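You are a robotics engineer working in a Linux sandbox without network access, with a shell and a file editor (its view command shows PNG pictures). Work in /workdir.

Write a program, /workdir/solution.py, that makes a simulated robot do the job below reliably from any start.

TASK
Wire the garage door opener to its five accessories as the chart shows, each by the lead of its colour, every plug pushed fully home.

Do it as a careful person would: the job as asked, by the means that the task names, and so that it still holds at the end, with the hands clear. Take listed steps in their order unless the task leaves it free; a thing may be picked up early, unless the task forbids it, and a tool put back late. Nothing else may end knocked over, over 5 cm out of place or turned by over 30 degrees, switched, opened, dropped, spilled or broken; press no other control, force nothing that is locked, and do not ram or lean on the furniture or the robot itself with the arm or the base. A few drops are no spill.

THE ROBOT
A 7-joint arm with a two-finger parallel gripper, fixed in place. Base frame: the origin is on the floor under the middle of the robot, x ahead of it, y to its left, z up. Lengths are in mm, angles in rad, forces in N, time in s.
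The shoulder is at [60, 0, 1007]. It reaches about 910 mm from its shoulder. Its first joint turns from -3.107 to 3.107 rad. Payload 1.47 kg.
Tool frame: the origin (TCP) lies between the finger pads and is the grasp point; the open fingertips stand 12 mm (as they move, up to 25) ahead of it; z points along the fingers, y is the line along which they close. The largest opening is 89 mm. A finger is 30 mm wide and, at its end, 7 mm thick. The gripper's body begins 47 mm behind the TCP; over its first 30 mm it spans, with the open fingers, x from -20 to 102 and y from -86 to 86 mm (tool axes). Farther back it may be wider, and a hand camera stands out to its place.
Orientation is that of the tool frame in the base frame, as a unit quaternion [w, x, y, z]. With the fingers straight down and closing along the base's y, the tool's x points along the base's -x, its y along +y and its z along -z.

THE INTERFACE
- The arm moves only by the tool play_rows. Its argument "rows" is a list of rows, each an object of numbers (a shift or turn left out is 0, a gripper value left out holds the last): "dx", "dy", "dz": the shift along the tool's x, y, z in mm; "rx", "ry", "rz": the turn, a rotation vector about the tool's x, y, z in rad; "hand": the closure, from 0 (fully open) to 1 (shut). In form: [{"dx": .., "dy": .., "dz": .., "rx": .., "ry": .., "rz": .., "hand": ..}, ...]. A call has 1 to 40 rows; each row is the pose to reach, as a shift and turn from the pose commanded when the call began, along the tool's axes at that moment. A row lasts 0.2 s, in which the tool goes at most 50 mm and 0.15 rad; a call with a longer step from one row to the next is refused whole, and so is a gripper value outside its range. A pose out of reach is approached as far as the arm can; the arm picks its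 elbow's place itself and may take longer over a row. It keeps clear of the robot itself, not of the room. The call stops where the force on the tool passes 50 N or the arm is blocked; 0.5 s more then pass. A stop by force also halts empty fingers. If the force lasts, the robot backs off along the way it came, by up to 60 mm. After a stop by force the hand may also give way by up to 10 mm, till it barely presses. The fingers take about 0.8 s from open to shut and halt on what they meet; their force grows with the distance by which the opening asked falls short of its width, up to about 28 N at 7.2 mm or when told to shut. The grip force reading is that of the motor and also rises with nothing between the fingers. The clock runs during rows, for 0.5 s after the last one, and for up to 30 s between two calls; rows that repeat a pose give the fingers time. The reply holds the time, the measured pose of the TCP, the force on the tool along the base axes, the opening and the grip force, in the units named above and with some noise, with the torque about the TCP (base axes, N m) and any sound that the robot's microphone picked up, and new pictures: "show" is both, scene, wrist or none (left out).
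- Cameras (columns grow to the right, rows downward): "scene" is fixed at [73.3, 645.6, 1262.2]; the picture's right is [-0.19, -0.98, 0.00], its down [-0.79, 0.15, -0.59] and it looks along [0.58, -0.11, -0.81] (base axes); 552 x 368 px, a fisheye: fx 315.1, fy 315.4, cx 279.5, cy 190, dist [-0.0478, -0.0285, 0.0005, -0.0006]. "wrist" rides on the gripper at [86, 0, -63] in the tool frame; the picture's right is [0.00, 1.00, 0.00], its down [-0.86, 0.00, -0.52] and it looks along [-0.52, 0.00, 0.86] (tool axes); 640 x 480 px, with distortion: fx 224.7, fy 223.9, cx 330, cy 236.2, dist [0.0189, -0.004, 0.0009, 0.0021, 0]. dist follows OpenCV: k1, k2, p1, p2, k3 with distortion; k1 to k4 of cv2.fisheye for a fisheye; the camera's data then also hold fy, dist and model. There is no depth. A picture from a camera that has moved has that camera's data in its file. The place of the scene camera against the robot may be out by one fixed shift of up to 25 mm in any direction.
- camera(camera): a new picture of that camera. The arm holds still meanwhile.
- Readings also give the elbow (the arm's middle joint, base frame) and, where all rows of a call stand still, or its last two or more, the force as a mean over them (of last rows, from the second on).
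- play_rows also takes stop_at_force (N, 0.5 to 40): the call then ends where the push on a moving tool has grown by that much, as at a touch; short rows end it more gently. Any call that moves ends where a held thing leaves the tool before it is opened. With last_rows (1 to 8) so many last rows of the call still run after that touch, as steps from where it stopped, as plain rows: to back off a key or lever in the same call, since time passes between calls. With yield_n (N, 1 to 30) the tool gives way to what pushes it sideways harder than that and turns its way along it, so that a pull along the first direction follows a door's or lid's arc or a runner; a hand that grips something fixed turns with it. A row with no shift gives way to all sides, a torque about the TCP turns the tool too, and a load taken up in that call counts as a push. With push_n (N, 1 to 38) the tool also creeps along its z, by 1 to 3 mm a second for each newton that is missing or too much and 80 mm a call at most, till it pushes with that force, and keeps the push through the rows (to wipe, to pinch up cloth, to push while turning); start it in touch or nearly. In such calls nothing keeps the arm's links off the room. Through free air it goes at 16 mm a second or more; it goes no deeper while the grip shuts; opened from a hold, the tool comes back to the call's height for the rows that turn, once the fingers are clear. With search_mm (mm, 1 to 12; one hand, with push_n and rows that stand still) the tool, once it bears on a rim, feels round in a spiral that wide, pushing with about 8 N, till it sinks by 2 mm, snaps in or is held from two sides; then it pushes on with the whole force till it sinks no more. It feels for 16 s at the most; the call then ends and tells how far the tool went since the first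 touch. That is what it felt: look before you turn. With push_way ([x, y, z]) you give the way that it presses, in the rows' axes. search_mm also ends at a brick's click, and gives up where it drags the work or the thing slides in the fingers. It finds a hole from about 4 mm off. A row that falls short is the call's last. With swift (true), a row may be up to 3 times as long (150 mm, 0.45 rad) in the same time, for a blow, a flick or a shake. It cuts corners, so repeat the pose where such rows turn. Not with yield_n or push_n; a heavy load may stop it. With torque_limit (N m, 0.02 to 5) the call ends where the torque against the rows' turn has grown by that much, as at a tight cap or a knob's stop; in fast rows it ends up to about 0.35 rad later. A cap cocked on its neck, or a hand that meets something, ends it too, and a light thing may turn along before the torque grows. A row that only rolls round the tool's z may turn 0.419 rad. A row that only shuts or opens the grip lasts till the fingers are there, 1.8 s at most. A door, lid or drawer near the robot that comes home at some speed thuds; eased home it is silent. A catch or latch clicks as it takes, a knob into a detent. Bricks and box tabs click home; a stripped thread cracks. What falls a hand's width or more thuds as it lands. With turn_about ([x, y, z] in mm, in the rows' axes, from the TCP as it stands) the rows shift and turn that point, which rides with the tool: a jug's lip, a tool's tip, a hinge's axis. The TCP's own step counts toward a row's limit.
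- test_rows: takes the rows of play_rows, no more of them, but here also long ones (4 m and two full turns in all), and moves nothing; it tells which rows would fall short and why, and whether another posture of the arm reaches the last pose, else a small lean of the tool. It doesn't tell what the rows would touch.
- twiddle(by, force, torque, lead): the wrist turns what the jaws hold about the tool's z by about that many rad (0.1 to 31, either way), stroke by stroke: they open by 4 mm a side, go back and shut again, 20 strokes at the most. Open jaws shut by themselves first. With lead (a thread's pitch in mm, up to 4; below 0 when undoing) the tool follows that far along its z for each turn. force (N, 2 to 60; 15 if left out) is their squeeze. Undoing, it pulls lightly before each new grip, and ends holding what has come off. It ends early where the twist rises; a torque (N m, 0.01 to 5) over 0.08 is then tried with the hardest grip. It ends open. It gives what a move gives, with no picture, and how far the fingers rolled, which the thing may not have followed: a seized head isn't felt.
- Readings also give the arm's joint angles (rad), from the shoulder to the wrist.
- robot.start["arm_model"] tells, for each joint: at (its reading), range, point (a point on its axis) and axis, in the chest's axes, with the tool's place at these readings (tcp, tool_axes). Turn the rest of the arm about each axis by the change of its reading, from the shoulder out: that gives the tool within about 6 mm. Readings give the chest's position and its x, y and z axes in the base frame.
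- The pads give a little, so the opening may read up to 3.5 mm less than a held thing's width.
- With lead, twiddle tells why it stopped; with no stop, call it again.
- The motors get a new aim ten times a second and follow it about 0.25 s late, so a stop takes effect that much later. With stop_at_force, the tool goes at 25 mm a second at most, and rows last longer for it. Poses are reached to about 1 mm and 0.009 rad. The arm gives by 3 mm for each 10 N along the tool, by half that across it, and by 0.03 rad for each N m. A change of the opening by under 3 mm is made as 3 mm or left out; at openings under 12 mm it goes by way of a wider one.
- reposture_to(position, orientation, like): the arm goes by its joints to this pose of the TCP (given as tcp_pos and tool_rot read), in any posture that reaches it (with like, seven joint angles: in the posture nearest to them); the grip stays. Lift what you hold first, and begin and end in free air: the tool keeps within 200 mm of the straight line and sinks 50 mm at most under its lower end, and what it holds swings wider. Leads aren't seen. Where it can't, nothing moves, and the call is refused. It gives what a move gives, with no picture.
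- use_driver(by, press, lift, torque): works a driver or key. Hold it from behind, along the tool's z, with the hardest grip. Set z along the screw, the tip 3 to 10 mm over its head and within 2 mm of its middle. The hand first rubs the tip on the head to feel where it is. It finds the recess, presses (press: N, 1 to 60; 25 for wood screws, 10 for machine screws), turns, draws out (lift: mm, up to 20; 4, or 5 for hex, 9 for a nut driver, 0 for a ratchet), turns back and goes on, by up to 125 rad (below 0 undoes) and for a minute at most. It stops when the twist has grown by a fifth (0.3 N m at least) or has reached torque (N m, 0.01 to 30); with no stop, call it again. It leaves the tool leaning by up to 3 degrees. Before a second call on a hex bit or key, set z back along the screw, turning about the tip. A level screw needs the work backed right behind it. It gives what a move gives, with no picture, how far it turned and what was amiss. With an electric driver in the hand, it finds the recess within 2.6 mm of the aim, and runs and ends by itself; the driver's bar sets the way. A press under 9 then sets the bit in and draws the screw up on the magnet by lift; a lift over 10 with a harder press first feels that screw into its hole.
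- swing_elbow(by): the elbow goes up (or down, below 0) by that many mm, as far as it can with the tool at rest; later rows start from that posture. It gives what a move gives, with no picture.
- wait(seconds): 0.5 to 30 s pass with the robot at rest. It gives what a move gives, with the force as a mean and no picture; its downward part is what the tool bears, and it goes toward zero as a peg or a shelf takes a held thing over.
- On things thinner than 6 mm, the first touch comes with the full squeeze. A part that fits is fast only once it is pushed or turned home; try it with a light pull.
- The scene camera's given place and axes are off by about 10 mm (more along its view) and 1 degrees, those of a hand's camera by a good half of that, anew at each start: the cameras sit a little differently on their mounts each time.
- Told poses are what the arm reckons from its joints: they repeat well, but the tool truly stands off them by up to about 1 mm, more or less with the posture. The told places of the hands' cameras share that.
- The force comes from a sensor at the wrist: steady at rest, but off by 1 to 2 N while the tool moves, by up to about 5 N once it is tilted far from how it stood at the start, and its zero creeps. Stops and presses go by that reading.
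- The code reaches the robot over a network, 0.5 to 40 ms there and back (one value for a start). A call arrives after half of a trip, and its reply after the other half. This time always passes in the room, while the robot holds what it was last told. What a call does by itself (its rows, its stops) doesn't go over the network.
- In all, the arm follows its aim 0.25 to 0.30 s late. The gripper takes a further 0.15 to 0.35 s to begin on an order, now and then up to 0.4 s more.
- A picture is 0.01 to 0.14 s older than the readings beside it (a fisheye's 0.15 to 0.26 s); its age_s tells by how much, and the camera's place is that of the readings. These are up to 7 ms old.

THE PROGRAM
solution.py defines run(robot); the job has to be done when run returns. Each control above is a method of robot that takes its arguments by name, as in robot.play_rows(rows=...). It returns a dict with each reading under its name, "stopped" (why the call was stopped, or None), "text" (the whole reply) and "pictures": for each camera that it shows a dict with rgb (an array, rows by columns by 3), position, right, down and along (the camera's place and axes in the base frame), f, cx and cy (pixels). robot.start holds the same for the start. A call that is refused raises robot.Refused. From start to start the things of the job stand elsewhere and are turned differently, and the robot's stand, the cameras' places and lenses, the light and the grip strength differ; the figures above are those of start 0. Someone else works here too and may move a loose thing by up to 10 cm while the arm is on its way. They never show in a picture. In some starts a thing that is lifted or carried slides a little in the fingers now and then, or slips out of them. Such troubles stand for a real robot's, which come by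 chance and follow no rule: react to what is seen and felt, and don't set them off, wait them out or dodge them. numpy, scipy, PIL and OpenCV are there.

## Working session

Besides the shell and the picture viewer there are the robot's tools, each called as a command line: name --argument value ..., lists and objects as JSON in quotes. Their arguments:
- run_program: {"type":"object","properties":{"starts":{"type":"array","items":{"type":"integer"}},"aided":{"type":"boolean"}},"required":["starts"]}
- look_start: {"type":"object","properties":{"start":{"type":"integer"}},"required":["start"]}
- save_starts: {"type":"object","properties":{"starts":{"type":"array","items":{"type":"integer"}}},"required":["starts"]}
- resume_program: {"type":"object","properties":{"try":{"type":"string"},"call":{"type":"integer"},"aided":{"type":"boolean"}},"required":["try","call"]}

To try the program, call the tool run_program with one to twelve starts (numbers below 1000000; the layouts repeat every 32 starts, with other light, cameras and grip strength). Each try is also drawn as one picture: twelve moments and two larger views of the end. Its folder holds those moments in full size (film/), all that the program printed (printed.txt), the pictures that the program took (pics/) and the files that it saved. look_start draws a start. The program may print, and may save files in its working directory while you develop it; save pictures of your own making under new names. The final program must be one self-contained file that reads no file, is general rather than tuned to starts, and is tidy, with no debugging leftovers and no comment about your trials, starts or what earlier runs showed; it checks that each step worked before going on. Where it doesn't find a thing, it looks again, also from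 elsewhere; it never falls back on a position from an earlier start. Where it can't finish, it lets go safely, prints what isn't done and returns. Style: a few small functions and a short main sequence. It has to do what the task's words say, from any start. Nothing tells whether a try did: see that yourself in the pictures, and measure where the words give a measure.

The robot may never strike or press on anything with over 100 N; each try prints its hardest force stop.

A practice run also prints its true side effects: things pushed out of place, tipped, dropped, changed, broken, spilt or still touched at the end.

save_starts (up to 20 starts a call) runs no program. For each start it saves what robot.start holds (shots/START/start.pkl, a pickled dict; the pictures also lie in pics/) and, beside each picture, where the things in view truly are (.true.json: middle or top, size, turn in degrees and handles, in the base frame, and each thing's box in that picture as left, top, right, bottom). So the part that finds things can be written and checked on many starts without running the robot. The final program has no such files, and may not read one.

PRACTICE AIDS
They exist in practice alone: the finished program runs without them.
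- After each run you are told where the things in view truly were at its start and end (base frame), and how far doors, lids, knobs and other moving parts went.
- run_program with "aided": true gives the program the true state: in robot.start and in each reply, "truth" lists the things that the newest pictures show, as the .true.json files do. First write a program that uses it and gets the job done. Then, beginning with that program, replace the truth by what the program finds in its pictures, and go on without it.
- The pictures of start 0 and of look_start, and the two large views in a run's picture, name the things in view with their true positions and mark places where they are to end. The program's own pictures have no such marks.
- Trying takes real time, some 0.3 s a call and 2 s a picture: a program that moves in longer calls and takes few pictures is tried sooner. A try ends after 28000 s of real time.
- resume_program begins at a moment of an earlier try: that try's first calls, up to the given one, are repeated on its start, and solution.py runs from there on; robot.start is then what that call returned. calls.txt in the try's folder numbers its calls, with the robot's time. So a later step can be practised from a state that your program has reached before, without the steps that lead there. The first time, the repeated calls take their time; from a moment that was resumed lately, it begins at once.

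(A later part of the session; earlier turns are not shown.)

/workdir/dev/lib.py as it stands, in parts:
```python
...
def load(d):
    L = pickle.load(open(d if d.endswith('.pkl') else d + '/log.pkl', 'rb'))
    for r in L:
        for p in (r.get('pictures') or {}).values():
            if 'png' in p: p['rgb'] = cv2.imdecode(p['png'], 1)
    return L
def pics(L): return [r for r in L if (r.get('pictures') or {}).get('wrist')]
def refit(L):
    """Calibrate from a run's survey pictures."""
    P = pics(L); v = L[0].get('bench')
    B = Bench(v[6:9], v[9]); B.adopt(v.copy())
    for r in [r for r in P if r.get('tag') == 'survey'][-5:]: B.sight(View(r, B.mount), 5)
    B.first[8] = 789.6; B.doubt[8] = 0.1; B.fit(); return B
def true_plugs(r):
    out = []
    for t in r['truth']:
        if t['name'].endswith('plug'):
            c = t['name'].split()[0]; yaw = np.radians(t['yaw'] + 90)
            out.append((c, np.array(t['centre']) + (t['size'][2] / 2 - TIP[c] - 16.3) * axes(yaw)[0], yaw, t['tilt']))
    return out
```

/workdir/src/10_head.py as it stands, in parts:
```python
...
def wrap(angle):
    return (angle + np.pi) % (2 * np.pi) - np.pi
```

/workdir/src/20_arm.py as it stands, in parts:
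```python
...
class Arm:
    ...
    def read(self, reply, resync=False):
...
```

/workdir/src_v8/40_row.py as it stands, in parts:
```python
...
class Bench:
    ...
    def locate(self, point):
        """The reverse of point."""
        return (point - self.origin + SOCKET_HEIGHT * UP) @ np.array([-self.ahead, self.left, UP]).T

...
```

```bash
cd /workdir && cat src/70_insert.py src/80_main.py; cat dev/mk.sh dev/devhead.py dev/run.py
```

```text
class Mating:
    """Pushes a plug into a socket by feel; held is the middle of the plug's body in the tool frame."""

    def __init__(self, arm, bench, socket, held, gap):
        self.arm, self.socket, self.held = arm, socket, held
        self.frame, self.rotation = np.array([bench.ahead, bench.left, UP]), arm.aim[1]
        self.tare, self.mark = arm.force, len(arm.sounds)
        arm.settle(socket - (gap + BODY / 2) * bench.ahead - self.rotation @ held, self.rotation)
        self.lag = arm.aim[0] - arm.position

    @property
    def gap(self):
        """From the plug's body to the front, as long as the plug doesn't slide in the fingers."""
        return (self.socket - self.arm.position - self.arm.rotation @ self.held) @ self.frame[0] - BODY / 2

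    @property
    def push(self):
        """The force on the plug: ahead, to the left and up."""
        return self.frame @ (self.tare - self.arm.force)

    @property
    def snapped(self):
        return self.arm.sounds[self.mark:][-1:] == ["snap"]

    def shift(self, ahead, left=0.0, up=0.0):
        return self.arm.move(self.arm.aim[0] + [ahead, left, up] @ self.frame, step=1.5, rest=2)

    def advance(self, force, gap):
        """Go in, yielding to side loads, till the plug snaps home or this force or gap is reached."""
        prof = []  #D
        while not self.snapped and self.push[0] < force and self.gap > gap:
            if not self.shift(5 if self.push[0] < 2 else 2.5, *-self.push[1:] / 10):
                break
            prof.append(f'{self.gap:.1f}:{self.push[0]:.0f},{self.push[1]:.0f},{self.push[2]:.0f}')  #D
        D('  push', ' '.join(prof), 'SNAP' if self.snapped else 'no snap')  #D

    def ease(self):
        self.arm.move(self.arm.position + self.lag, self.rotation, step=3, rest=2)

    def search(self):
        """Feel for the hole from its rim, then set the tool straight again about the plug's front."""
        self.ease()
        self.arm.move(rest=2, push_n=10, search_mm=6, push_way=(self.rotation.T @ self.frame[0]).tolist())
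        self.arm.aim = self.arm.position, self.arm.rotation
        front = self.held + self.rotation.T @ self.frame[0] * BODY / 2
        self.arm.move(self.arm.position + (self.arm.rotation - self.rotation) @ front, self.rotation, rest=2)
        D('  searched', self.gap, self.push, self.frame @ (self.arm.position + self.arm.rotation @ self.held - self.socket))  #D

    def caught(self):
        """Whether the tip is in the hole: it then resists a shift to either side."""
        self.ease()
        self.shift(0, 2.5)
        left = self.push[1]
        self.shift(0, -5)
        right = self.push[1]
        self.shift(0, 2.5)
        D('  caught', left, right)  #D
        return left - right > 2.2

    def finish(self):
        """Close what gap the snap has left, and take the load off the plug."""
        if self.snapped:
            self.shift(1.5)
            D('  more', self.gap, self.push)  #D
        self.ease()
        D('  eased', self.gap, self.push)  #D
        return self.snapped


def press_pose(bench, socket):
    """The pose that has the fingertips' leading edge a little behind a plug that sits loosely in this socket."""
    rotation = attitude(bench.yaw, TILT)
    return socket - (BODY + 15) * bench.ahead - 2 * UP - rotation @ FINGER_EDGE, rotation


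def press(arm, bench, socket):
    """Push a plug that sits in its socket home from behind, with the fingers round its sleeve."""
    position, rotation = press_pose(bench, socket)
    held = FINGER_EDGE + rotation.T @ (BODY / 2 * bench.ahead + 2 * UP)
    if not arm.move(position, rotation, step=10, stop_at_force=6):
        D('  press blocked')  #D
        return False
    arm.move(opening=SLEEVE, rest=2)
    TAG('press')  #D
    arm.move(rest=0, show="wrist")  #D
    mating = Mating(arm, bench, socket, held, 15)
    mating.advance(39, -3)
    D('  pressed', mating.gap)  #D
    return mating.finish() or abs(mating.gap) < 1.5


def insert(arm, bench, name, held):
    """Push the plug that is held before a socket into it. Tells whether it is home, and whether it stays there."""
    socket, tip = bench.sockets[name], TIP[COLOURS[name]]
    colour = COLOURS[name]; TAG('standoff', colour, name)  #D
    hole = find_hole(arm.look(bench.mount), name, socket, bench.yaw, 3)
    D('  hole', None if hole is None else bench.locate(hole) - bench.locate(socket), 'w', arm.width, 'F', arm.force, TRUE(arm, held, colour))  #D
    if hole is not None:
        socket = socket + (hole - socket) @ bench.left * bench.left
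    mating = Mating(arm, bench, socket, held, tip + 3)
    mating.advance(11, tip - 3)
    if not mating.snapped and mating.gap > tip - 3:
        mating.search()
        if not mating.snapped and mating.gap > tip - 2 and not mating.caught():
            return False, False
    mating.advance(LIMIT(36), -3)
    if mating.finish():
        return True, True
    if not mating.caught():
        return False, False
    arm.move(opening=OPENING, rest=1)
    return press(arm, bench, socket), True


def look_down(arm, bench, back, place):
    """A sight of the bench from above: the view and its colours."""
    position = arm.kinematics.nearer(bench.point(back, place, 220), 600)
    arm.prepare([(position, attitude(bench.yaw, -0.15))], bench.level + CLEAR)
    view = arm.look(bench.mount)
    return view, paint(view, bench)


def overview(arm, bench, colour, count):
    """Look from one place after another till count loose plugs of a colour show. Returns the best sight and its plugs."""
    middle, found = np.mean([SOCKETS[name][0] for name in CHART[colour]]), []
    for back, side in ((60, 0), (170, 0), (100, 170), (100, -170), (200, 90), (200, -90)):
        TAG('over', colour)  #D
        sight = look_down(arm, bench, back, middle + side)
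        plugs = find_plugs(*sight, colour, bench, bench.point(back + 60, middle + side, 0), 260)
        found.append((sight, [plug for plug in plugs if plug.score > 0.42][:count]))
        if sum(plug.score > 0.55 for plug in plugs) >= count:
            break
    return max(found, key=lambda option: sum(plug.score for plug in option[1]))


def approach(arm, bench, plug, target, height):
    """Go above a plug in a posture that also reaches the target. Returns the tool's tilt for that, or None."""
    for tilt in (TILT, 0.4):
        grip = grip_pose(plug, tilt)
        above = grip[0] + 100 * UP - max(0, 60 - bench.locate(grip[0])[0]) * bench.ahead, grip[1]
        poses = route(bench, grip, grip[1].T @ (plug.centre - grip[0]), target, tilt, height)
        poses.append((poses[-1][0] + STANDOFF * bench.ahead, poses[-1][1]))
        if clears_devices(bench, *grip) and arm.prepare([above, grip, *poses], bench.level + CLEAR):
            return tilt
    return None


def look_closely(arm, bench, plug):
    """The sight from above a plug, and the plug as it shows there; None if it has gone."""
    TAG('close', plug.colour)  #D
    view = arm.look(bench.mount)
    shares = paint(view, bench)
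    seen = [near for near in find_plugs(view, shares, plug.colour, bench, plug.centre, 12) if near.ahead @ plug.ahead > 0.95]
    if seen and seen[0].score > min(0.6, plug.score):
        return (view, shares), seen[0]
    own = shares[plug.colour]
    D('  weak close view', [round(float(near.score), 2) for near in seen], refine(view, own, own - shares["wood"], plug).score)  #D
    return (view, shares), plug if refine(view, own, own - shares["wood"], plug).score > 0.1 else None


def pick(arm, bench, sight, plug, target, height):
    """Grip a plug for carrying it to the target. Returns its middle in the tool frame and the tool's tilt, or None."""
    tilt = approach(arm, bench, plug, target, height)
    D('  way', tilt, arm.joints)  #D
    close, plug = look_closely(arm, bench, plug) if tilt else (None, None)
    if plug is None:
        return None
    grip = grip_pose(plug, tilt)
    entry = choose_entry([sight, close], bench, plug, *grip)
    D('  clutter', clutter([obstacles(*s, plug) for s in (sight, close)], *grip, 24), 'entry', entry @ plug.ahead, entry @ plug.left, clutter([obstacles(*s, plug) for s in (sight, close)], *grip, 15), 'score', plug.score)  #D
    if not take(arm, bench, plug, grip, entry):
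        let_go(arm)
        return None
    held = arm.rotation.T @ (np.r_[plug.centre[:2], bench.level + THICK / 2] - arm.position) * [1, 0, 1]
    if entry.any():
        arm.move(arm.aim[0] + entry + UP, step=5, stop_at_force=6)
    return held, tilt


def park(arm, bench, sight, plug):
    """Lay a plug in its lead's lane. Tells whether it could be gripped."""
    spot = clear_spot(sight, bench, plug, LANES[plug.colour])
    D('  park at', bench.locate(spot.centre)[:2].round())  #D
    hold = pick(arm, bench, sight, plug, spot, 35)
    if hold:
        lay_down(arm, bench, hold[0], spot, hold[1], 35)
    return bool(hold)


def connect(arm, bench, sight, plug, name, filled):
    """One attempt to bring a plug home in a socket; if that fails, it is laid down. Tells whether it could be gripped."""
    second = any(socket in filled for socket in CHART[plug.colour])
    height = 110 if second else 75
    target = Plug(plug.colour, bench.sockets[name] - (STANDOFF + BODY / 2) * bench.ahead, bench.yaw)
    hold = pick(arm, bench, sight, plug, target, height)
    if hold is None:
        return False
    held, tilt = hold
    poses = route(bench, arm.aim, held, target, tilt, height)
    if carry(arm, poses):
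        home, inside = insert(arm, bench, name, held)
        if inside:
            filled[name] = home
            let_go(arm)
            return True
        arm.move(*poses[-1], step=10, stop_at_force=30)
    D('  putting back', arm.reply['stopped'], arm.width, arm.force)  #D
    TAG('back', plug.colour)  #D
    arm.move(rest=0, show="wrist")  #D
    if arm.width < 3:
        let_go(arm)
    else:
        place = bench.locate(plug.centre)[1]
        lane = LANES[plug.colour] if second else (place - 30, place + 30)
        lay_down(arm, bench, held, clear_spot(sight, bench, plug, lane), tilt, height)
    return True


def fill(arm, bench, name, filled):
    """Plug one end of a lead into a socket, and leave its other end in its lane. filled maps sockets to being home."""
    colour, place, parkings, misses = COLOURS[name], SOCKETS[name][0], 0, 0
    lane, side = LANES[colour], np.sign(sum(place - SOCKETS[socket][0] for socket in CHART[colour]))
    for _ in range(12):
        loose = sum(socket not in filled for socket in CHART[colour])
        if not loose or name in filled and parkings > 3:
            return
        sight, plugs = overview(arm, bench, colour, loose)
        if not plugs:
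            return
        outward = side * sum(plug.left for plug in plugs)
        plugs.sort(key=lambda plug: -plug.centre @ outward)
        spare = bench.locate(plugs[-1].centre)[1]
        D('==', colour, name, 'call', CALL(), [(bench.locate(p.centre)[:2].round(), round(np.degrees(wrap(p.yaw - bench.yaw))), round(float(p.score), 2)) for p in plugs])  #D
        if name in filled and lane[0] - 6 < spare < lane[1] + 6:
            return
        parking = name in filled or len(plugs) == 2 and abs(spare - place) < 36 and parkings < 3
        parkings += parking
        if misses == 2:
            tug(arm, bench, sight, plugs[-parking], lane)
            misses = 0
        elif park(arm, bench, sight, plugs[-1]) if parking else connect(arm, bench, sight, plugs[0], name, filled):
            misses = 0
        else:
            misses += 1


def inspect(arm, bench, name):
    """The gap between the front and the body of the plug that shows in a socket; None if there is none."""
    colour, home = COLOURS[name], bench.sockets[name] - BODY / 2 * bench.ahead
    arm.prepare([(bench.point(45, SOCKETS[name][0], 170), attitude(bench.yaw, 0.1))], bench.level + CLEAR)
    TAG('final', name)  #D
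    view = arm.look(bench.mount)
    shares = paint(view, bench)
    plug = refine(view, shares[colour], shares[colour] - shares["wood"], Plug(colour, home, bench.yaw))
    gap, aside, _ = bench.locate(plug.centre) - bench.locate(home)
    D('check', name, plug.score, np.array([gap, aside]))  #D
    return gap if plug.score > 0.4 and abs(aside) < 4 and gap < 16 else None


def verify(arm, bench, filled):
    """Look at every socket, press doubtful plugs home, and bring filled up to date."""
    popped, arm.sounds = "pop" in arm.sounds, []
    D('== final', popped)  #D
    for name in sorted(SOCKETS, key=SOCKETS.get):
        gap = inspect(arm, bench, name)
        if gap is None:
            filled.pop(name, None)
        elif gap > 3.3 or popped or not filled.get(name) or FORCE(name):
            position, rotation = press_pose(bench, bench.sockets[name])
            filled[name] = False
            if arm.prepare([(position + 90 * UP - 20 * bench.ahead, rotation), (position + 15 * bench.ahead, rotation)], bench.level + CLEAR):
                filled[name] = press(arm, bench, bench.sockets[name])
                let_go(arm)


def main(robot):
    arm = Arm(robot)
    TAG('survey')  #D
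    bench = survey(arm)
    BENCH(bench)  #D
    arm.move(opening=OPENING)
    filled = {}
    for _ in range(2):
        for name in ORDER:
            fill(arm, bench, name, filled)
        verify(arm, bench, filled)
        if all(filled.get(name) for name in SOCKETS) and "pop" not in arm.sounds:
            break
    print("not done:", [name for name in SOCKETS if not filled.get(name)], "pop" in arm.sounds)
#!/bin/bash
cd /workdir && cat src/[0-8]*.py dev/devhead.py $1 > solution.py && python3 -m py_compile solution.py && date

import pickle, time
np.set_printoptions(precision=2, suppress=True, linewidth=220)
class Rec:
    """Development wrapper: logs all replies."""
    def __init__(s, robot):
        s.r = robot; s.start = robot.start; s.Refused = robot.Refused; s.log = [dict(robot.start)]; s.tag = ''; s.n = 0; s.truth = robot.start.get('truth')
    def __getattr__(s, name):
        def call(**kw):
            try: r = getattr(s.r, name)(**kw)
            except s.Refused as e:
                D('REFUSED', name, e); raise
            s.n += 1
            d = dict(r); d['tag'] = s.tag; d['call'] = s.n; d['name'] = name
            if d.get('pictures'): s.truth = d.get('truth')
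            s.log.append(d)
            odd = {k: v for k, v in r.items() if k not in ('stopped', 'text', 't', 'tcp_pos', 'tool_rot', 'contact_force', 'mean force', 'ft_torque', 'gripper_width', 'gripper_force', 'joint angles', 'elbow', "joints allow a turn about the tool's z of", 'chest position', 'chest axes', 'truth', 'pictures', 'stops so far') and not str(v).startswith('the force on the tool changed by')}
            if odd: D('  note', s.n, odd)
            return r
        return call
    def save(s):
        for d in s.log:
            for p in (d.get('pictures') or {}).values():
                p2 = dict(p); p2['png'] = cv2.imencode('.png', p2.pop('rgb'))[1]; d['pictures'] = dict(d['pictures']); d['pictures'][[k for k, v in d['pictures'].items() if v is p][0]] = p2
        pickle.dump(s.log, open('log.pkl', 'wb')); open('dbg.txt', 'w').write('\n'.join(DBG))
DBG = []
def D(*a):
    DBG.append(' '.join(f'{x:.2f}' if isinstance(x, (float, np.floating)) else str(x) for x in a))
NL = [0]
def LIMIT(x):
    NL[0] += 1; return 13 if NL[0] % 3 == 0 else x
def FORCE(name): return name in ('port 4', 'wall control')
RB = None
def TAG(*a): RB.tag = ' '.join(a)
def CALL(): return RB.n
def BENCH(b):
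    RB.log[0]['bench'] = b.values.copy(); RB.bench = b
    D('bench', b.mount[:3], b.origin, np.degrees(b.yaw), len(b.sightings))
def TRUE(arm, held, colour):
    if not RB.truth: return ''
    P = [(np.array(t['centre']) + (t['size'][2] / 2 - TIP[colour] - 17.0) * axes(np.radians(t['yaw'] + 90))[0], t['yaw'], t['tilt']) for t in RB.truth if t['name'] == colour + ' plug']
    if not P: return ''
    c = arm.position + arm.rotation @ held; p = min(P, key=lambda p: np.linalg.norm(p[0] - c)); b = RB.bench
    return 'true', (np.array([b.ahead, b.left, UP]) @ (p[0] - c)).round(1), round(np.degrees(wrap(np.radians(p[1] + 90) - b.yaw))), p[2]
def run(robot):
    global RB
    RB = Rec(robot)
    try: main(RB)
    finally: RB.save()
```

```bash
cd /workdir && ls runs | tail -20; cat dev/sum.py dev/lib.py dev/sheet.py dev/hand_data.py dev/t.py
```

```text
008_start33
008_start36
008_start37
008_start40
009_start33
009_start37
009_start42
009_start43
009_start44
009_start45
009_start46
009_start47
010_start33
010_start37
010_start42
010_start43
010_start44
010_start45
010_start46
010_start47
import sys,re,glob
only=[a[1:] for a in sys.argv[1:] if a.startswith('-')]
for d in sorted(sum([glob.glob(a) for a in sys.argv[1:] if not a.startswith('-')],[])):
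    print('#####',d)
    T=open(d+'/dbg.txt').read().replace('array(','').replace('np.float64','')
    T=re.sub(r'  note \d+ \{\'heard\': \'snap\'\}\n','',T); T=re.sub(r'[ ]+',' ',T)
    for blk in T.split('== ')[1:]:
        L=blk.strip().split('\n'); o=[re.sub(r'[\[\]\(\)]|\.(?=[,\]\s])','',L[0]).replace(', ',',').replace(' call ',' #')]
        for l in L[1:]:
            w=l.split()
            if w[0]=='way':
                if w[1]!='0.26': o.append(l.split('[')[0].strip())
                elif float(l.split('[')[1].replace(']','').split()[5])<0: o.append('FLIP')
            elif w[0]=='clutter':
                if float(w[1])>0 or float(w[-1])<0.75: o.append(f'cl{float(w[1]):.0f} e{float(w[3]):.0f},{float(w[4]):.0f}:{float(w[5]):.0f} s{w[-1]}')
            elif w[0]=='touched':
                if abs(float(w[2]))>1.2: o.append('touch '+w[2])
            elif w[0]=='width':
                if abs(float(w[1])-15)>0.4: o.append('w '+w[1])
            elif w[0]=='hole':
                if 'None' in l: o.append('nohole')
                if "'true'" in l: o.append('T'+re.sub(r'[\[\]\(\) ]','',l.split("'true',")[1]))
            elif w[0]=='searched': o.append('SEARCH '+w[1]+re.sub(r'(\.\d)\d','\\1',l[l.rindex('['):]))
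            elif w[0]=='push':
                P=[x for x in w if ':' in x]
                if 'SNAP' in l: o.append((f"max{max(int(x.split(':')[1].split(',')[0]) for x in P)} " if P else '')+'OK')
                elif P: o.append('p'+P[-1])
            elif w[0]=='caught': o.append(f'c{float(w[1])-float(w[2]):.0f}')
            elif w[0]=='more': o.append('g'+w[1][:-1])
            elif w[0]=='laid': o.append('laid' + ('' if l.endswith('None') else '!'))
            elif w[0]=='check':
                v=l.replace('[',' ').replace(']',' ').split()
                if float(v[-3])<0.55 or abs(float(v[-2]))>2.5: o.append(' '.join(v[1:]))
            elif w[0]=='eased' or 'since the first touch' in l: pass
            else: o.append(l.strip()[:110])
        s=' | '.join(o)
        if 'bad' in only and (re.search(r'OK \| g[-\d.]+$',s) and 'SEARCH' not in s or len(o)==1 or o[-1].startswith('laid') and o[1].startswith('park') and len(o)<5): continue
        if 'nofinal' in only and s.startswith('final'): continue
        print(s)
import glob, pickle, time, sys, os
for f in sorted(glob.glob('/workdir/src/[0-8]*.py')): exec(compile(open(f).read(), f, 'exec'))
np.set_printoptions(precision=2, suppress=True, linewidth=220)
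def load(d):
    L = pickle.load(open(d if d.endswith('.pkl') else d + '/log.pkl', 'rb'))
    for r in L:
        for p in (r.get('pictures') or {}).values():
            if 'png' in p: p['rgb'] = cv2.imdecode(p['png'], 1)
    return L
def pics(L): return [r for r in L if (r.get('pictures') or {}).get('wrist')]
def refit(L):
    """Calibrate from a run's survey pictures."""
    P = pics(L); v = L[0].get('bench')
    B = Bench(v[6:9], v[9]); B.adopt(v.copy())
    for r in [r for r in P if r.get('tag') == 'survey'][-5:]: B.sight(View(r, B.mount), 5)
    B.first[8] = 789.6; B.doubt[8] = 0.1; B.fit(); return B
def true_plugs(r):
    out = []
    for t in r['truth']:
        if t['name'].endswith('plug'):
            c = t['name'].split()[0]; yaw = np.radians(t['yaw'] + 90)
            out.append((c, np.array(t['centre']) + (t['size'][2] / 2 - TIP[c] - 16.3) * axes(yaw)[0], yaw, t['tilt']))
    return out
exec(open('/workdir/dev/lib.py').read())
# usage: sheet.py scale cols run:sel ...;  sel: a-b | list | tag prefixes; optional crop with env CROP=x0,y0,x1,y1
sc=float(sys.argv[1]); cols=int(sys.argv[2]); ims=[]
for arg in sys.argv[3:]:
    run,sel=arg.split(':'); P=pics(load('/workdir/runs/'+run.replace('/','_start')))
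    def want(r):
        for s in sel.split(','):
            if s[0].isdigit():
                a,b=(s.split('-')*2)[:2] if '-' not in s else s.split('-')
                if int(a)<=r.get('call',0)<=int(b): return True
            elif r.get('tag','').startswith(s): return True
    for r in filter(want,P):
        im=r['pictures']['wrist']['rgb'][::-1,::-1,::-1]
        if os.environ.get('CROP'): x0,y0,x1,y1=map(int,os.environ['CROP'].split(',')); im=im[y0:y1,x0:x1]
        im=cv2.resize(im,None,fx=sc,fy=sc,interpolation=cv2.INTER_AREA if sc<1 else cv2.INTER_CUBIC)
        im=np.ascontiguousarray((255*(im/255.)**0.8).astype(np.uint8))
        cv2.putText(im,f"{run[4:]}:{r.get('call',0)} {r.get('tag','')}",(3,14),0,0.5,(255,0,255),1); ims.append(im)
while len(ims)%cols: ims.append(ims[0]*0)
cv2.imwrite('/workdir/view/a.png',np.vstack([np.hstack(ims[i:i+cols]) for i in range(0,len(ims),cols)]))
exec(open('/workdir/dev/lib.py').read())
out=[]
for d in sorted(sum([glob.glob(a) for a in sys.argv[2:]],[])):
    L=load(d)
    if 'bench' not in L[0]: continue
    B=refit(L); P=pics(L)
    for i,r in enumerate(P):
        if r.get('tag','').startswith('standoff') and r.get('truth'):
            c=r['tag'].split()[1]; pos,R=pose_of(r)
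            T=[t for t in r['truth'] if t['name']==c+' plug']
            if not T: continue
            t=min(T,key=lambda t:np.linalg.norm(np.array(t['centre'])-pos))
            if np.linalg.norm(np.array(t['centre'])-pos)>45: continue
            g=[q for q in P[:i] if q.get('tag','').startswith('grip')][-1]
            keep=lambda r:{k:r[k] for k in ('pictures','tcp_pos','tool_rot','call','tag')}
            for q in (r,g): q['pictures']['wrist'].pop('png',None)
            out.append(dict(run=d[5:],r=keep(r),g=keep(g),values=B.values.copy(),colour=c,t=t))
pickle.dump(out,open(sys.argv[1],'wb')); print(len(out)); print(out[0]['t'])
exec(open('/workdir/dev/lib.py').read())
H=pickle.load(open('hand.pkl','rb'))
rows=[];D=[]
for h in H:
    B=Bench(h['values'][6:9],h['values'][9]); B.adopt(h['values']); v=View(h['r'],B.mount); c=h['colour']
    tilt=np.arcsin(v.tool[:,2]@B.ahead)
    p=Plug(c,np.zeros(3),B.yaw); g=grip_pose(p,tilt); centre=v.tcp-g[0]
    t=h['t']; th=np.radians(90-t['tilt']); ax=B.ahead*np.cos(th)-UP*np.sin(th)
    tc=np.array(t['centre'])+(t['size'][2]/2-TIP[c]-14-2.6)*ax
    z=np.arange(-34,30,0.25); ys=np.arange(-9,9.1,0.5)
    P=centre+z[:,None,None]*UP+ys[:,None]*B.left
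    im=v.sample(v.rgb,P)
    D.append(dict(c=c,im=im,cam=(v.position-centre)@np.array([B.ahead,UP]).T,true=((tc-centre)@B.ahead,(tc-centre)@UP,90-t['tilt']),run=h['run'],call=h['r']['call'],wood=np.median(np.log(v.sample(v.rgb,grid(B.point(130,B.locate(v.position)[1],0),B.ahead,B.left,220,400,4)).reshape(-1,3)+4)[lambda a:a] ,0) if 0 else None,tilt=tilt,view=v,B=B,centre=centre))
pickle.dump([{k:x for k,x in d.items() if k not in('view','B')} for d in D],open('prof.pkl','wb'))
def edges(cam,dx,dz,th):
    C=np.array([(14,7.5),(-14,7.5),(14,-7.5),(-14,-7.5)]); th=np.radians(th)
    x=dx+C[:,0]*np.cos(th)+C[:,1]*np.sin(th); zz=dz-C[:,0]*np.sin(th)+C[:,1]*np.cos(th)
    e=cam[1]+(zz-cam[1])*(-cam[0])/(x-cam[0]); return e.max(),e.min()
ims=[]
for c in CHART:
    S=sorted([d for d in D if d['c']==c],key=lambda d:d['true'][2]); S=[S[i] for i in np.linspace(0,len(S)-1,32).astype(int)]
    R=[]
    for d in S:
        im=(255*(d['im']/255)**0.6).astype(np.uint8)[...,::-1].copy()
        im=cv2.resize(im,(44,256))
        for e in edges(d['cam'],*d['true']): i=int((e+34)*4); im[max(i,0):i+1,:5]=(255,0,255)
        R.append(np.pad(im[::-1],((0,0),(0,4),(0,0))))
    ims.append(np.hstack(R))
cv2.imwrite('view/a.png',cv2.resize(np.vstack(ims),None,fx=1,fy=0.8))
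T=np.array([d['true'] for d in D]); k=abs(T[:,2])<1; print(T[k].mean(0),T[k].std(0),np.mean([d['cam'] for d in D],0))
```

```bash
cd /workdir && python3 dev/sum.py 'runs/010*' -bad | cut -c1-200 | head -120
```

```text
##### runs/010_start33
red backup battery #73  76,-221,24,0.98, 99,-175,26,0.95 | T-0.2,-0.3,-0.5,0,90 | p5.7:12,0,-3 | SEARCH 3.38[-17.3 -0.6 -0.2 ] | max15 OK | g0.8
red port 4 #217  98,-176,31,0.98 | FLIP | T0.5,-0.1,-1.,0,90 | p6.5:12,1,-3 | SEARCH 5.58[-19.5 -0.8 0.1] | max21 OK | g0.5
white wall control #251 28,79,-20,0.63 | park at [ 70. 125.] | way None
white wall control #253 28,79,-21,0.66 | park at [ 70. 125.] | way None
white wall control #255 28,79,-19,0.66 | tug [66. 92.] cost 18.78 touch 0.04 w 3.00 | tugged False
yellow beam sender #314  82,310,-4,0.99, 88,259,-7,0.99 | T-0.,-0.1,-0.7,0,90 | p13.9:12,5,-4 | SEARCH 2.13[-16.1 -0.6 -0.1] | OK | g2.1
green port 5 #388  46,-323,-25,0.74 | FLIP | T0.1,0.1,3.,0,69 | p13.3:12,1,-4 | SEARCH 10.53[-24.5 -0.8 5.6 ] | c6 | p-4.6:35,0,-2 | c6 | p-4.2:-0,-0,0 | pressed -4.20
final False | port 5 -0.09 7.74 48.31 | p-1.4:42,2,-7 | pressed -1.40 | p-1.2:42,7,-9 | pressed -1.19
green beam receiver #512  33,-118,50,0.84 | park at [ 70. -328.] | way None
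green beam receiver #514  33,-117,50,0.84 | park at [ 70. -328.] | way None
green beam receiver #516  33,-117,50,0.82 | tug [ 61. -145.] cost 63.38 touch 2.92 w 3.00 | tugged True
green beam receiver #530  62,-181,21,0.93 | park at [ 70. -328.] | cl184 e-0,25:156 s0.92 | w 0.00
green beam receiver #544  54,-192,22,0.73 | park at [ 70. -328.] | cl164 e-0,25:160 s0.86 | w 0.00
green beam receiver #558  38,-203,10,0.72 | park at [ 70. -328.] | cl200 e-10,25:196 s0.75 | w 4.60
green beam receiver #572  55,-197,19,0.77 | tug [ 103. -216.] cost 16.63 touch -0.15 w 2.70 | tugged True | note 585 {'stopped in row 4': 'the force on the tool passed its limit at 63 N (the readings 
green beam receiver #586  59,-267,6,0.87 | park at [ 70. -328.] | note 587 {'stopped in row 4': 'the force on the tool passed its limit at 60 N (the readings are from after the | weak close view [0.42
green port 5 #603  65,-323,-3,0.73 | note 605 {'heard': 'thud'} | FLIP | T-0.3,0.1,3.1,0,72 | p12.4:15,1,-3 | SEARCH 9.44[-23.4 -0.9 3.9] | p-3.3:34,0,-2 | c5 | p-5.4:0,0,-0 | pressed -5.37
final True | p-0.9:40,-4,-11 | pressed -0.91 | backup battery -0.50 -11.56 -0.17 | p-1.0:41,1,-8 | pressed -1.05 | port 5 0.05 11.95 17.36 | p-0.9:43,3,-7 | pressed -0.87 | p-0.9:43,3,-11 | pressed -0
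##### runs/010_start37
red backup battery #65  92,-143,-15,0.77, 71,-99,-6,0.98 | FLIP | T1.2,-0.7,-0.9,0,90 | p6.9:14,1,-4 | SEARCH 6.60[-20.6 -0.2 0.0] | c5 | max21 OK | g1.3
white wall control #105  67,107,2,0.88,65,55,-1,0.97 | T-1.9,0.1,-0.9,0,90 | p7.9:7,3,-2 | p3.5:15,6,-4 | c7 | note 147 {'stopped in row 2': 'the held thing left the tool; the commanded pose is now th
blue port 2 #201  49,-48,37,0.93 | park at [70. -3.] | way None
blue port 2 #203  49,-48,37,0.92 | park at [70. -3.] | way None
blue port 2 #205  50,-49,37,0.92 | tug [162. -97.] cost 127.17 touch 0.01 w 2.70 | tugged True
blue port 2 #219 68,30,53,0.69 | park at [70. 3.] | way None
red port 4 #225  81,-36,40,1.0 | FLIP | cl36 e0,0:0 s1.00 | T-0.2,0.3,0.,0,89 | p6.4:11,2,-3 | SEARCH 5.86[-19.8 -0.3 0.1 ] | max20 OK | g0.9
blue entry keypad #261 42,55,54,0.98 | way None
blue entry keypad #263 42,55,54,0.97 | way None
blue entry keypad #265 42,55,54,0.97 | no tug 0
blue entry keypad #267 42,55,54,0.98 | way None
blue entry keypad #269 42,56,54,0.98 | way None
blue entry keypad #271 42,55,54,0.98 | no tug 0
blue entry keypad #273 42,55,54,0.98 | way None
blue entry keypad #275 42,55,54,0.98 | way None
blue entry keypad #277 42,55,54,0.98 | no tug 0
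blue entry keypad #279 42,55,54,0.98 | way None
blue entry keypad #281 42,55,53,0.97 | way None
blue entry keypad #283 42,55,54,0.98 | no tug 0
yellow beam sender #285  50,283,-28,0.99, 78,238,-35,0.94 | T0.4,-0.1,-0.6,0,90 | p7.8:6,4,-2 | p6.2:14,5,-3 | c7 | note 323 {'stopped in row 4': 'the held thing left the tool; the commanded pose is n
green port 5 #385  69,-325,4,0.95 | FLIP | T-0.2,-0.4,-0.7,0,90 | p6.5:8,1,-3 | p5.5:15,2,-3 | c5 | p4.4:43,3,-8 | pressed 4.36
final False | entry keypad -0.10 -5.31 31.13 | port 5 1.00 5.21 -0.53 | p4.0:40,2,-11 | pressed 4.05 | p-0.8:40,3,-10 | pressed -0.83 | note 502 {'stopped in row 4': 'the held thing left the tool; the
blue port 2 #531 42,56,54,0.97 | park at [150. -3.] | way None
blue port 2 #533 42,55,54,0.97 | park at [150. -3.] | way None
blue port 2 #535 42,56,54,0.97 | tug [ 79. -51.] cost 526.94 touch 0.41 w 2.70 | tugged True
blue port 2 #551 29,48,-133,0.74 | park at [150. -3.] | way None
blue entry keypad #553 29,48,-133,0.74 | way None
blue entry keypad #555 29,48,-134,0.73 | way None
blue entry keypad #557 29,47,-133,0.74 | no tug 0
blue entry keypad #559 29,48,-133,0.73 | way None
blue entry keypad #561 29,48,-133,0.73 | way None
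blue entry keypad #563 29,48,-133,0.74 | no tug 0
blue entry keypad #565 29,48,-133,0.74 | way None
blue entry keypad #567 29,48,-133,0.74 | way None
blue entry keypad #569 29,48,-134,0.73 | no tug 0
blue entry keypad #571 29,48,-133,0.74 | way None
blue entry keypad #573 29,48,-134,0.73 | way None
blue entry keypad #575 29,48,-134,0.73 | no tug 0
final False | entry keypad -0.73 0.05 2.6 | port 5 0.99 6.13 -1.02 | p4.2:41,2,-12 | pressed 4.19 | p-0.8:41,4,-10 | pressed -0.75 | max7 OK | pressed 1.25 | g1.1 | p4.0:40,11,-6 | pressed 3.97
##### runs/010_start42
white wall control #117 138,182,34,0.99,110,139,32,0.98 | REFUSED reposture_to it found no way there; nothing moved | REFUSED reposture_to it found no way there; nothing moved | REFUSED reposture_to i
blue port 2 #206  74,-25,63,0.85 | park at [80. -3.] | way None
blue port 2 #208  74,-25,62,0.86 | park at [70. -3.] | way None
blue port 2 #210  74,-25,63,0.87 | tug [ 93. -60.] cost 317.85 touch 0.10 w 3.20 | tugged False
blue entry keypad #266  24,-25,3,0.9 | FLIP | cl204 e-70,0:204 s1.00 | w 0.00
yellow port 1 #381  65,253,2,0.93 | T-0.2,-0.4,-0.5,0,93 | p8.6:4,1,1 | p4.3:17,3,-4 | c5 | p2.6:41,4,-11 | pressed 2.62
final False | p-1.5:41,1,-8 | pressed -1.51 | p2.6:41,4,-11 | pressed 2.63 | p-1.6:43,8,-10 | pressed -1.55
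final False | p-1.3:42,3,-8 | pressed -1.29 | p2.8:40,4,-10 | pressed 2.80 | p-1.3:43,7,-10 | pressed -1.33
##### runs/010_start43
red backup battery #69  73,-191,-8,0.96, 68,-140,-8,0.96 | FLIP | cl44 e0,0:8 s1.00 | T-0.7,0.,-0.6,0,90 | p5.5:15,0,-3 | SEARCH 4.53[-18.5 -0.5 -0.4] | max18 OK | g0.4
white wall control #107  83,181,-1,0.99, 85,129,-2,0.99 | T0.4,-0.5,-0.3,0,90 | p6.6:6,1,-2 | p5.3:13,4,-5 | c6 | note 148 {'stopped in row 4': 'the held thing left the tool; the commanded pose is now
blue port 2 #185  33,-106,0,0.91 | park at [70. -3.] | FLIP | cl508 e0,25:456 s0.98 | w 0.00
blue port 2 #199  32,-104,2,0.93 | park at [70. -3.] | FLIP | cl484 e-0,25:444 s0.99 | w 0.00
blue port 2 #213  28,-101,1,0.99 | tug [ 125. -122.] cost 570.32 touch 0.16 w 4.80 | tugged True
red port 4 #248 204,-40,91,1.0 | FLIP | T0.3,-0.1,-0.7,0,90 | p5.9:11,2,-3 | SEARCH 5.21[-19.2 -0.6 0.0] | max16 OK | g0.4
blue entry keypad #286 69,-1,1,0.96 | FLIP | T1.,-0.2,-0.5,0,90 | p7.7:4,1,-1 | p6.0:13,1,-3 | c7 | p2.9:41,-1,-7 | pressed 2.91
yellow beam sender #352  90,354,9,0.99, 69,255,-3,0.98 | T0.6,-0.4,-0.6,1,90 | p14.0:11,5,-4 | SEARCH 7.02[-21.0 -0.7 -0.2] | max17 OK | g0.9
final False | entry keypad 0.97 2.57 0.71 | p2.4:41,0,-7 | pressed 2.43 | p-1.2:39,1,-8 | pressed -1.24 | wall control 0.82 2.7 -0.89 | p3.9:42,6,-8 | pressed 3.93
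final False | entry keypad 0.98 2.52 1.46 | p0.7:40,-1,-8 | pressed 0.73 | p-1.1:39,1,-8 | pressed -1.12 | wall control 0.81 2.51 -0.99 | p3.6:42,6,-8 | pressed 3.61
##### runs/010_start44
white wall control #99  89,170,-12,0.99, 79,124,-5,0.98 | T-2.4,-0.1,-0.4,0,87 | p6.0:4,1,-2 | p4.2:15,4,-6 | c6 | p3.4:41,6,-7 | pressed 3.37
red port 4 #204  96,-143,45,0.99 | FLIP | T0.3,-0.,-0.6,0,90 | p6.9:14,-1,-3 | SEARCH 6.09[-20.0 -0.1 -0.4] | c5 | max19 OK | g1.1
blue entry keypad #246 82,-8,-12,0.98 | FLIP | nohole | T-0.2,-0.2,-0.6,0,94 | p7.8:4,-0,-1 | p4.2:13,-1,-3 | c5 | max29 OK | pressed -0.65 | g-0.7
yellow port 1 #353  38,225,19,0.81 | cl20 e0,0:20 s1.00 | touch 35.19
final False | p-1.0:42,1,-8 | pressed -0.99 | p1.4:39,5,-11 | pressed 1.39
final False | p-1.1:41,0,-8 | pressed -1.08 | p0.7:41,4,-9 | pressed 0.74
##### runs/010_start45
red backup battery #67  79,-138,-25,0.96, 58,-91,-23,0.96 | FLIP | T0.,0.,-0.,0,90 | p6.4:12,-1,-4 | SEARCH 5.37[-19.3 -0.4 -0.6] | max18 OK | g0.9
white wall control #102  89,194,-28,0.99,116,150,-27,0.99 | T-0.6,-0.1,-0.7,0,88 | p6.2:4,2,-1 | p4.1:13,4,-4 | c6 | p3.0:42,9,-7 | pressed 2.98
red port 4 #207  56,-105,46,0.97 | way None
red port 4 #209  56,-106,46,0.97 | way None
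red port 4 #211  56,-105,46,0.97 | tug [ 106. -144.] cost 6.13 touch 0.18 w 3.10 | tugged False
yellow port 1 #339  82,252,9,0.98 | T-0.4,-0.4,-0.,0,91 | p8.1:6,0,-2 | p6.4:13,2,-3 | c7 | p4.4:42,5,-9 | pressed 4.36
final False | p-0.5:44,2,-11 | pressed -0.47 | port 1 0.98 4.78 -0.55 | p4.4:40,6,-10 | pressed 4.44 | wall control 0.82 6.94 -1.52 | p3.2:43,8,-9 | pressed 3.18
final False | p-0.5:41,2,-11 | pressed -0.53 | port 1 0.95 3.82 -0.41 | p4.3:41,4,-8 | pressed 4.26 | wall control 0.84 6.46 -0.05 | p2.8:42,8,-8 | pressed 2.82 | note 587 {'heard': 'snap', 'stopped i
##### runs/010_start46
white wall control #103  72,189,-28,0.99, 98,145,-28,0.96 | T-1.,0.1,-0.2,0,90 | p5.8:5,1,-2 | p1.3:14,4,-4 | c4 | max29 OK | pressed -1.00 | g-0.9 | note 149 {'stopped in row 9': 'the held thing left
red port 4 #212 132,-81,73,0.97 | FLIP | T0.8,0.4,-0.3,1,90 | p4.6:9,1,-2 | max10 OK | g1.7 | REFUSED reposture_to it found no way there; nothing moved
yellow port 1 #325 130,130,-68,0.93 | cl128 e40,0:96 s1.00 | T-15.9,0.3,0.5,-1,87 | p5.6:0,0,0 | p-2.2:15,2,-5 | c6 | p5.2:40,-0,-4 | pressed 5.18 | note 372 {'stopped in row 11': 'the held thing left
final False | p-1.2:41,3,-8 | pressed -1.22 | port 1 -0.00 4.43 -43.01 | p-0.9:39,7,-9 | pressed -0.92
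yellow beam sender #473  26,112,-40,0.99 | park at [ 70. 233.] | way None
yellow beam sender #475  26,112,-40,0.99 | park at [ 70. 233.] | way None
yellow beam sender #477  26,112,-40,0.99 | tug [ 83. 151.] cost 8.03 touch -0.19 w 3.10 | tugged True
yellow port 1 #502  96,192,-39,0.86 | cl124 e10,0:96 s1.00 | T-4.9,-0.,0.4,0,84 | p9.1:13,3,-6 | SEARCH 1.47[-15.4 -0.6 -0.2] | max21 OK | g-4.0
final False | p-1.1:41,3,-8 | pressed -1.12 | p-0.9:42,8,-9 | pressed -0.91
##### runs/010_start47
white wall control #120 95,77,65,0.98, 47,-77,35,0.98 | way None
white wall control #122 95,77,65,0.99, 47,-77,35,0.98 | way None
```

```bash
cd /workdir && python3 - <<'E'
import pickle, numpy as np, json, glob
np.set_printoptions(precision=1, suppress=True, linewidth=200)
D=pickle.load(open('prof.pkl','rb'))
for c in ('yellow','blue','white','red','green'):
    T=np.array([d['true'] for d in D if d['c']==c]); k=abs(T[:,2])>3
    print(c,len(T),[tuple(np.round(t,1).tolist()) for t in T[k]])
f=sorted(glob.glob('shots/0/pics/*.true.json')+glob.glob('shots/0/*.true.json'))[0]
for t in json.load(open(f)) if isinstance(json.load(open(f)),list) else json.load(open(f)).get('things',[]):
    if 'plug' not in t['name']: print(t['name'],t.get('size'),t.get('centre'),t.get('top'))
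E
ls runs/010_start44 runs/010_start44/film
```

```text
yellow 47 [(-1.6, 0.4, 5.0), (-0.4, 0.8, 7.0), (-1.6, 0.8, 7.0), (-0.4, 0.7, 7.0), (-1.1, 1.4, 7.0), (-0.8, 1.0, 7.0), (-0.6, 1.7, 8.0), (-2.3, 1.1, 8.0), (-0.9, 0.9, 7.0), (-2.9, 2.0, -9.0), (-4.8, 0.9, 6.0)]
blue 29 [(0.0, -1.7, -4.0), (0.6, -0.8, -4.0)]
white 33 [(2.2, 3.7, 15.0), (2.4, 2.3, 10.0), (2.2, 2.1, 11.0), (0.6, 2.2, 10.0)]
red 76 []
green 58 [(-0.3, 0.6, 6.0), (0.7, 2.2, 12.0), (-0.7, 2.8, 15.0), (-0.2, 4.7, 20.0), (3.8, 4.1, 23.0), (-0.1, 4.2, 22.0), (-0.2, 2.5, 10.0), (-1.4, 2.9, 17.0), (-0.4, 1.3, 12.0), (-0.7, 1.6, 10.0), (-1.4, 2.2, 12.0), (1.0, 2.6, 12.0), (-0.8, 2.9, 17.0), (0.1, 3.0, 16.0), (-1.3, 3.4, 15.0), (-0.5, 2.7, 14.0), (-0.4, 2.5, 15.0), (-0.6, 2.8, 15.0), (1.6, -1.0, -7.0), (-0.9, 3.9, 12.0), (-1.2, 2.8, 13.0), (-0.7, 2.2, 13.0), (0.6, 3.2, 16.0), (-0.2, 2.8, 13.0), (-1.8, 2.7, 13.0), (-0.2, 3.0, 15.0), (-1.2, 1.4, 13.0), (0.1, 3.9, 21.0), (0.6, 4.1, 18.0)]
yellow lead None [393.0, 542.0, 743.0] None
blue lead None [404.0, 201.0, 743.0] None
white lead None [368.0, 283.0, 744.0] None
red lead None [361.0, 22.0, 744.0] None
green lead None [323.0, -5.0, 743.0] None
runs/010_start44:
calls.txt
dbg.txt
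film
film.png
log.pkl
pics
printed.txt
solution.py

runs/010_start44/film:
00_0s.png
01_41s.png
02_77s.png
03_114s.png
04_166s.png
05_231s.png
06_294s.png
07_409s.png
08_565s.png
09_705s.png
10_827s.png
11_965s.png
```

View /workdir/view/a.png

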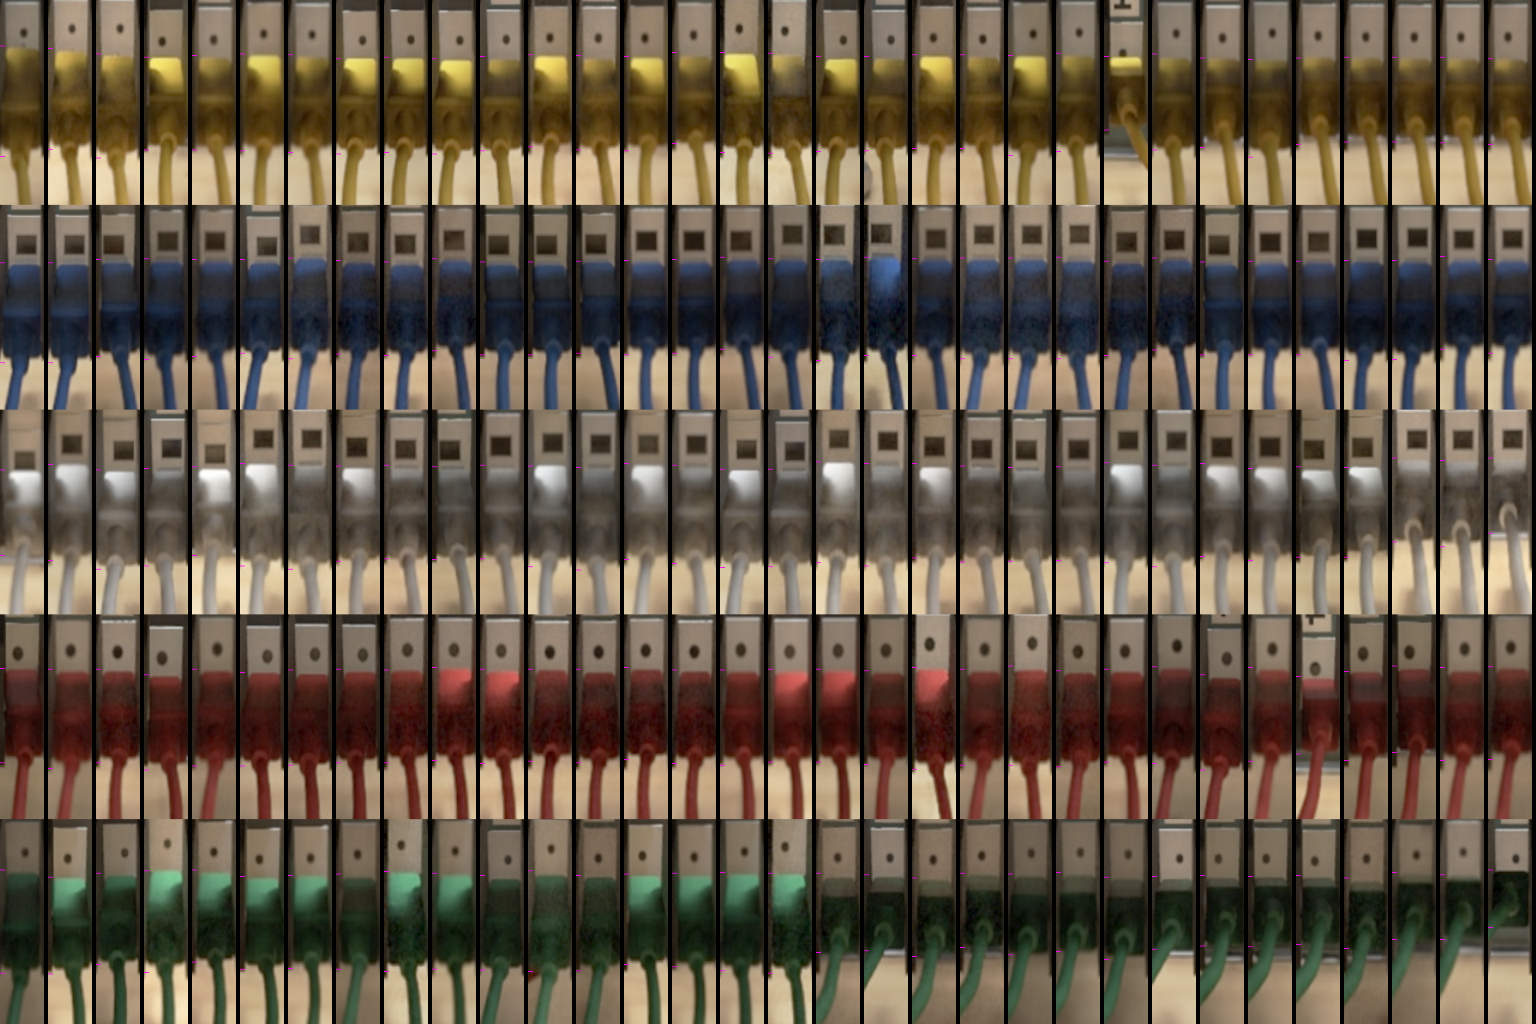

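```bash
cd /workdir && python3 - <<'E'
exec(open('dev/lib.py').read())
D=pickle.load(open('prof.pkl','rb'))
print([(d['run'],d['call'],d['true'][2]) for d in D if d['c']=='green' and d['run'][:3]>='009'])
for run in ('010_start44','010_start43','010_start45'):
    L=load('runs/'+run); B=refit(L); last=None
    for r in pics(L):
        if r.get('truth'):
            g=[(B.locate(c[1]).round().tolist(),round(np.degrees(wrap(c[2]-B.yaw))),c[3]) for c in true_plugs(r) if c[0]=='green' and B.locate(c[1])[2]<25]
            if g and str(g)!=last and r['tag'][:4] in('over','clos'): print(run,r['call'],r['tag'],g); last=str(g)
E
```

```text
[('009_start33', 36, 0), ('009_start37', 30, 0), ('009_start37', 992, 0), ('009_start37', 1047, 6), ('009_start37', 1118, 12), ('009_start37', 1154, 15), ('009_start37', 1190, 20), ('009_start37', 1225, 23), ('009_start37', 1257, 22), ('009_start42', 34, 0), ('009_start42', 782, 0), ('009_start43', 36, 0), ('009_start43', 1018, 0), ('009_start43', 1071, 10), ('009_start43', 1124, 17), ('009_start43', 1160, 12), ('009_start43', 1210, 10), ('009_start43', 1246, 12), ('009_start43', 1282, 12), ('009_start44', 34, -3), ('009_start44', 71, 0), ('009_start44', 793, 0), ('009_start44', 845, 17), ('009_start44', 880, 16), ('009_start44', 915, 15), ('009_start44', 966, 14), ('009_start44', 1002, 15), ('009_start44', 1038, 15), ('009_start45', 32, 0), ('009_start45', 981, 0), ('009_start46', 34, 0), ('009_start46', 457, -7), ('009_start46', 491, 12), ('009_start46', 524, 13), ('009_start46', 560, 13), ('009_start46', 596, 16), ('009_start46', 631, 13), ('009_start46', 666, 13), ('009_start46', 701, 15), ('009_start46', 736, 13), ('009_start47', 34, 0), ('009_start47', 673, 0), ('010_start33', 34, 0), ('010_start33', 401, 21), ('010_start33', 616, 18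), ('010_start37', 28, 0), ('010_start37', 398, 0), ('010_start42', 28, 0), ('010_start42', 442, 0), ('010_start43', 30, 0), ('010_start43', 446, 0), ('010_start44', 32, 0), ('010_start44', 405, 0), ('010_start45', 28, 0), ('010_start45', 401, 0), ('010_start46', 34, 0), ('010_start46', 391, 0), ('010_start47', 34, 0)]Traceback (most recent call last):
  File "<stdin>", line 9, in <module>
KeyError: 'tag'
```

View /workdir/runs/010_start44/film/10_827s.png

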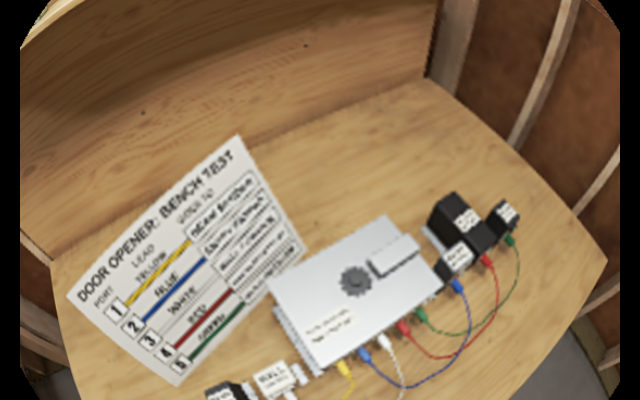

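```bash
cd /workdir && ls shots | wc -l && ls shots/5 shots/5/pics && python3 - <<'E'
import json,glob
f=glob.glob('shots/5/**/*scene*.true.json',recursive=True)[0]
J=json.load(open(f)); print(type(J)); 
for t in (J if isinstance(J,list) else J['things']):
    if 'plug' not in t['name'] and 'lead' not in t['name']: print(str(t)[:260])
E
```

```text
32
shots/5:
pics
start.pkl

shots/5/pics:
000_scene.json
000_scene.png
000_scene.true.json
000_wrist.json
000_wrist.png
000_wrist.true.json
<class 'dict'>
```

```bash
cd /workdir && python3 - <<'E'
import json,glob,cv2,numpy as np
J=json.load(open('shots/5/pics/000_scene.true.json')); print(J.keys()); print([t['name'] for t in J['things']])
ims=[]
for s in range(32):
    im=cv2.imread(f'shots/{s}/pics/000_scene.png')
    g=cv2.GaussianBlur(im,(0,0),3).astype(float)
    ims.append(im)
print(ims[0].shape)
crop=[cv2.resize(im[100:368,20:340],None,fx=0.75,fy=0.75,interpolation=cv2.INTER_AREA) for im in ims]
cv2.imwrite('view/a.png',np.vstack([np.hstack(crop[i:i+8]) for i in range(0,32,8)]))
E
```

```text
dict_keys(['time_s', 'things'])
['yellow lead', 'yellow plug', 'yellow plug', 'blue lead', 'blue plug', 'blue plug', 'white lead', 'white plug', 'white plug', 'red lead', 'red plug', 'red plug', 'green lead', 'green plug', 'green plug']
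(368, 552, 3)
```

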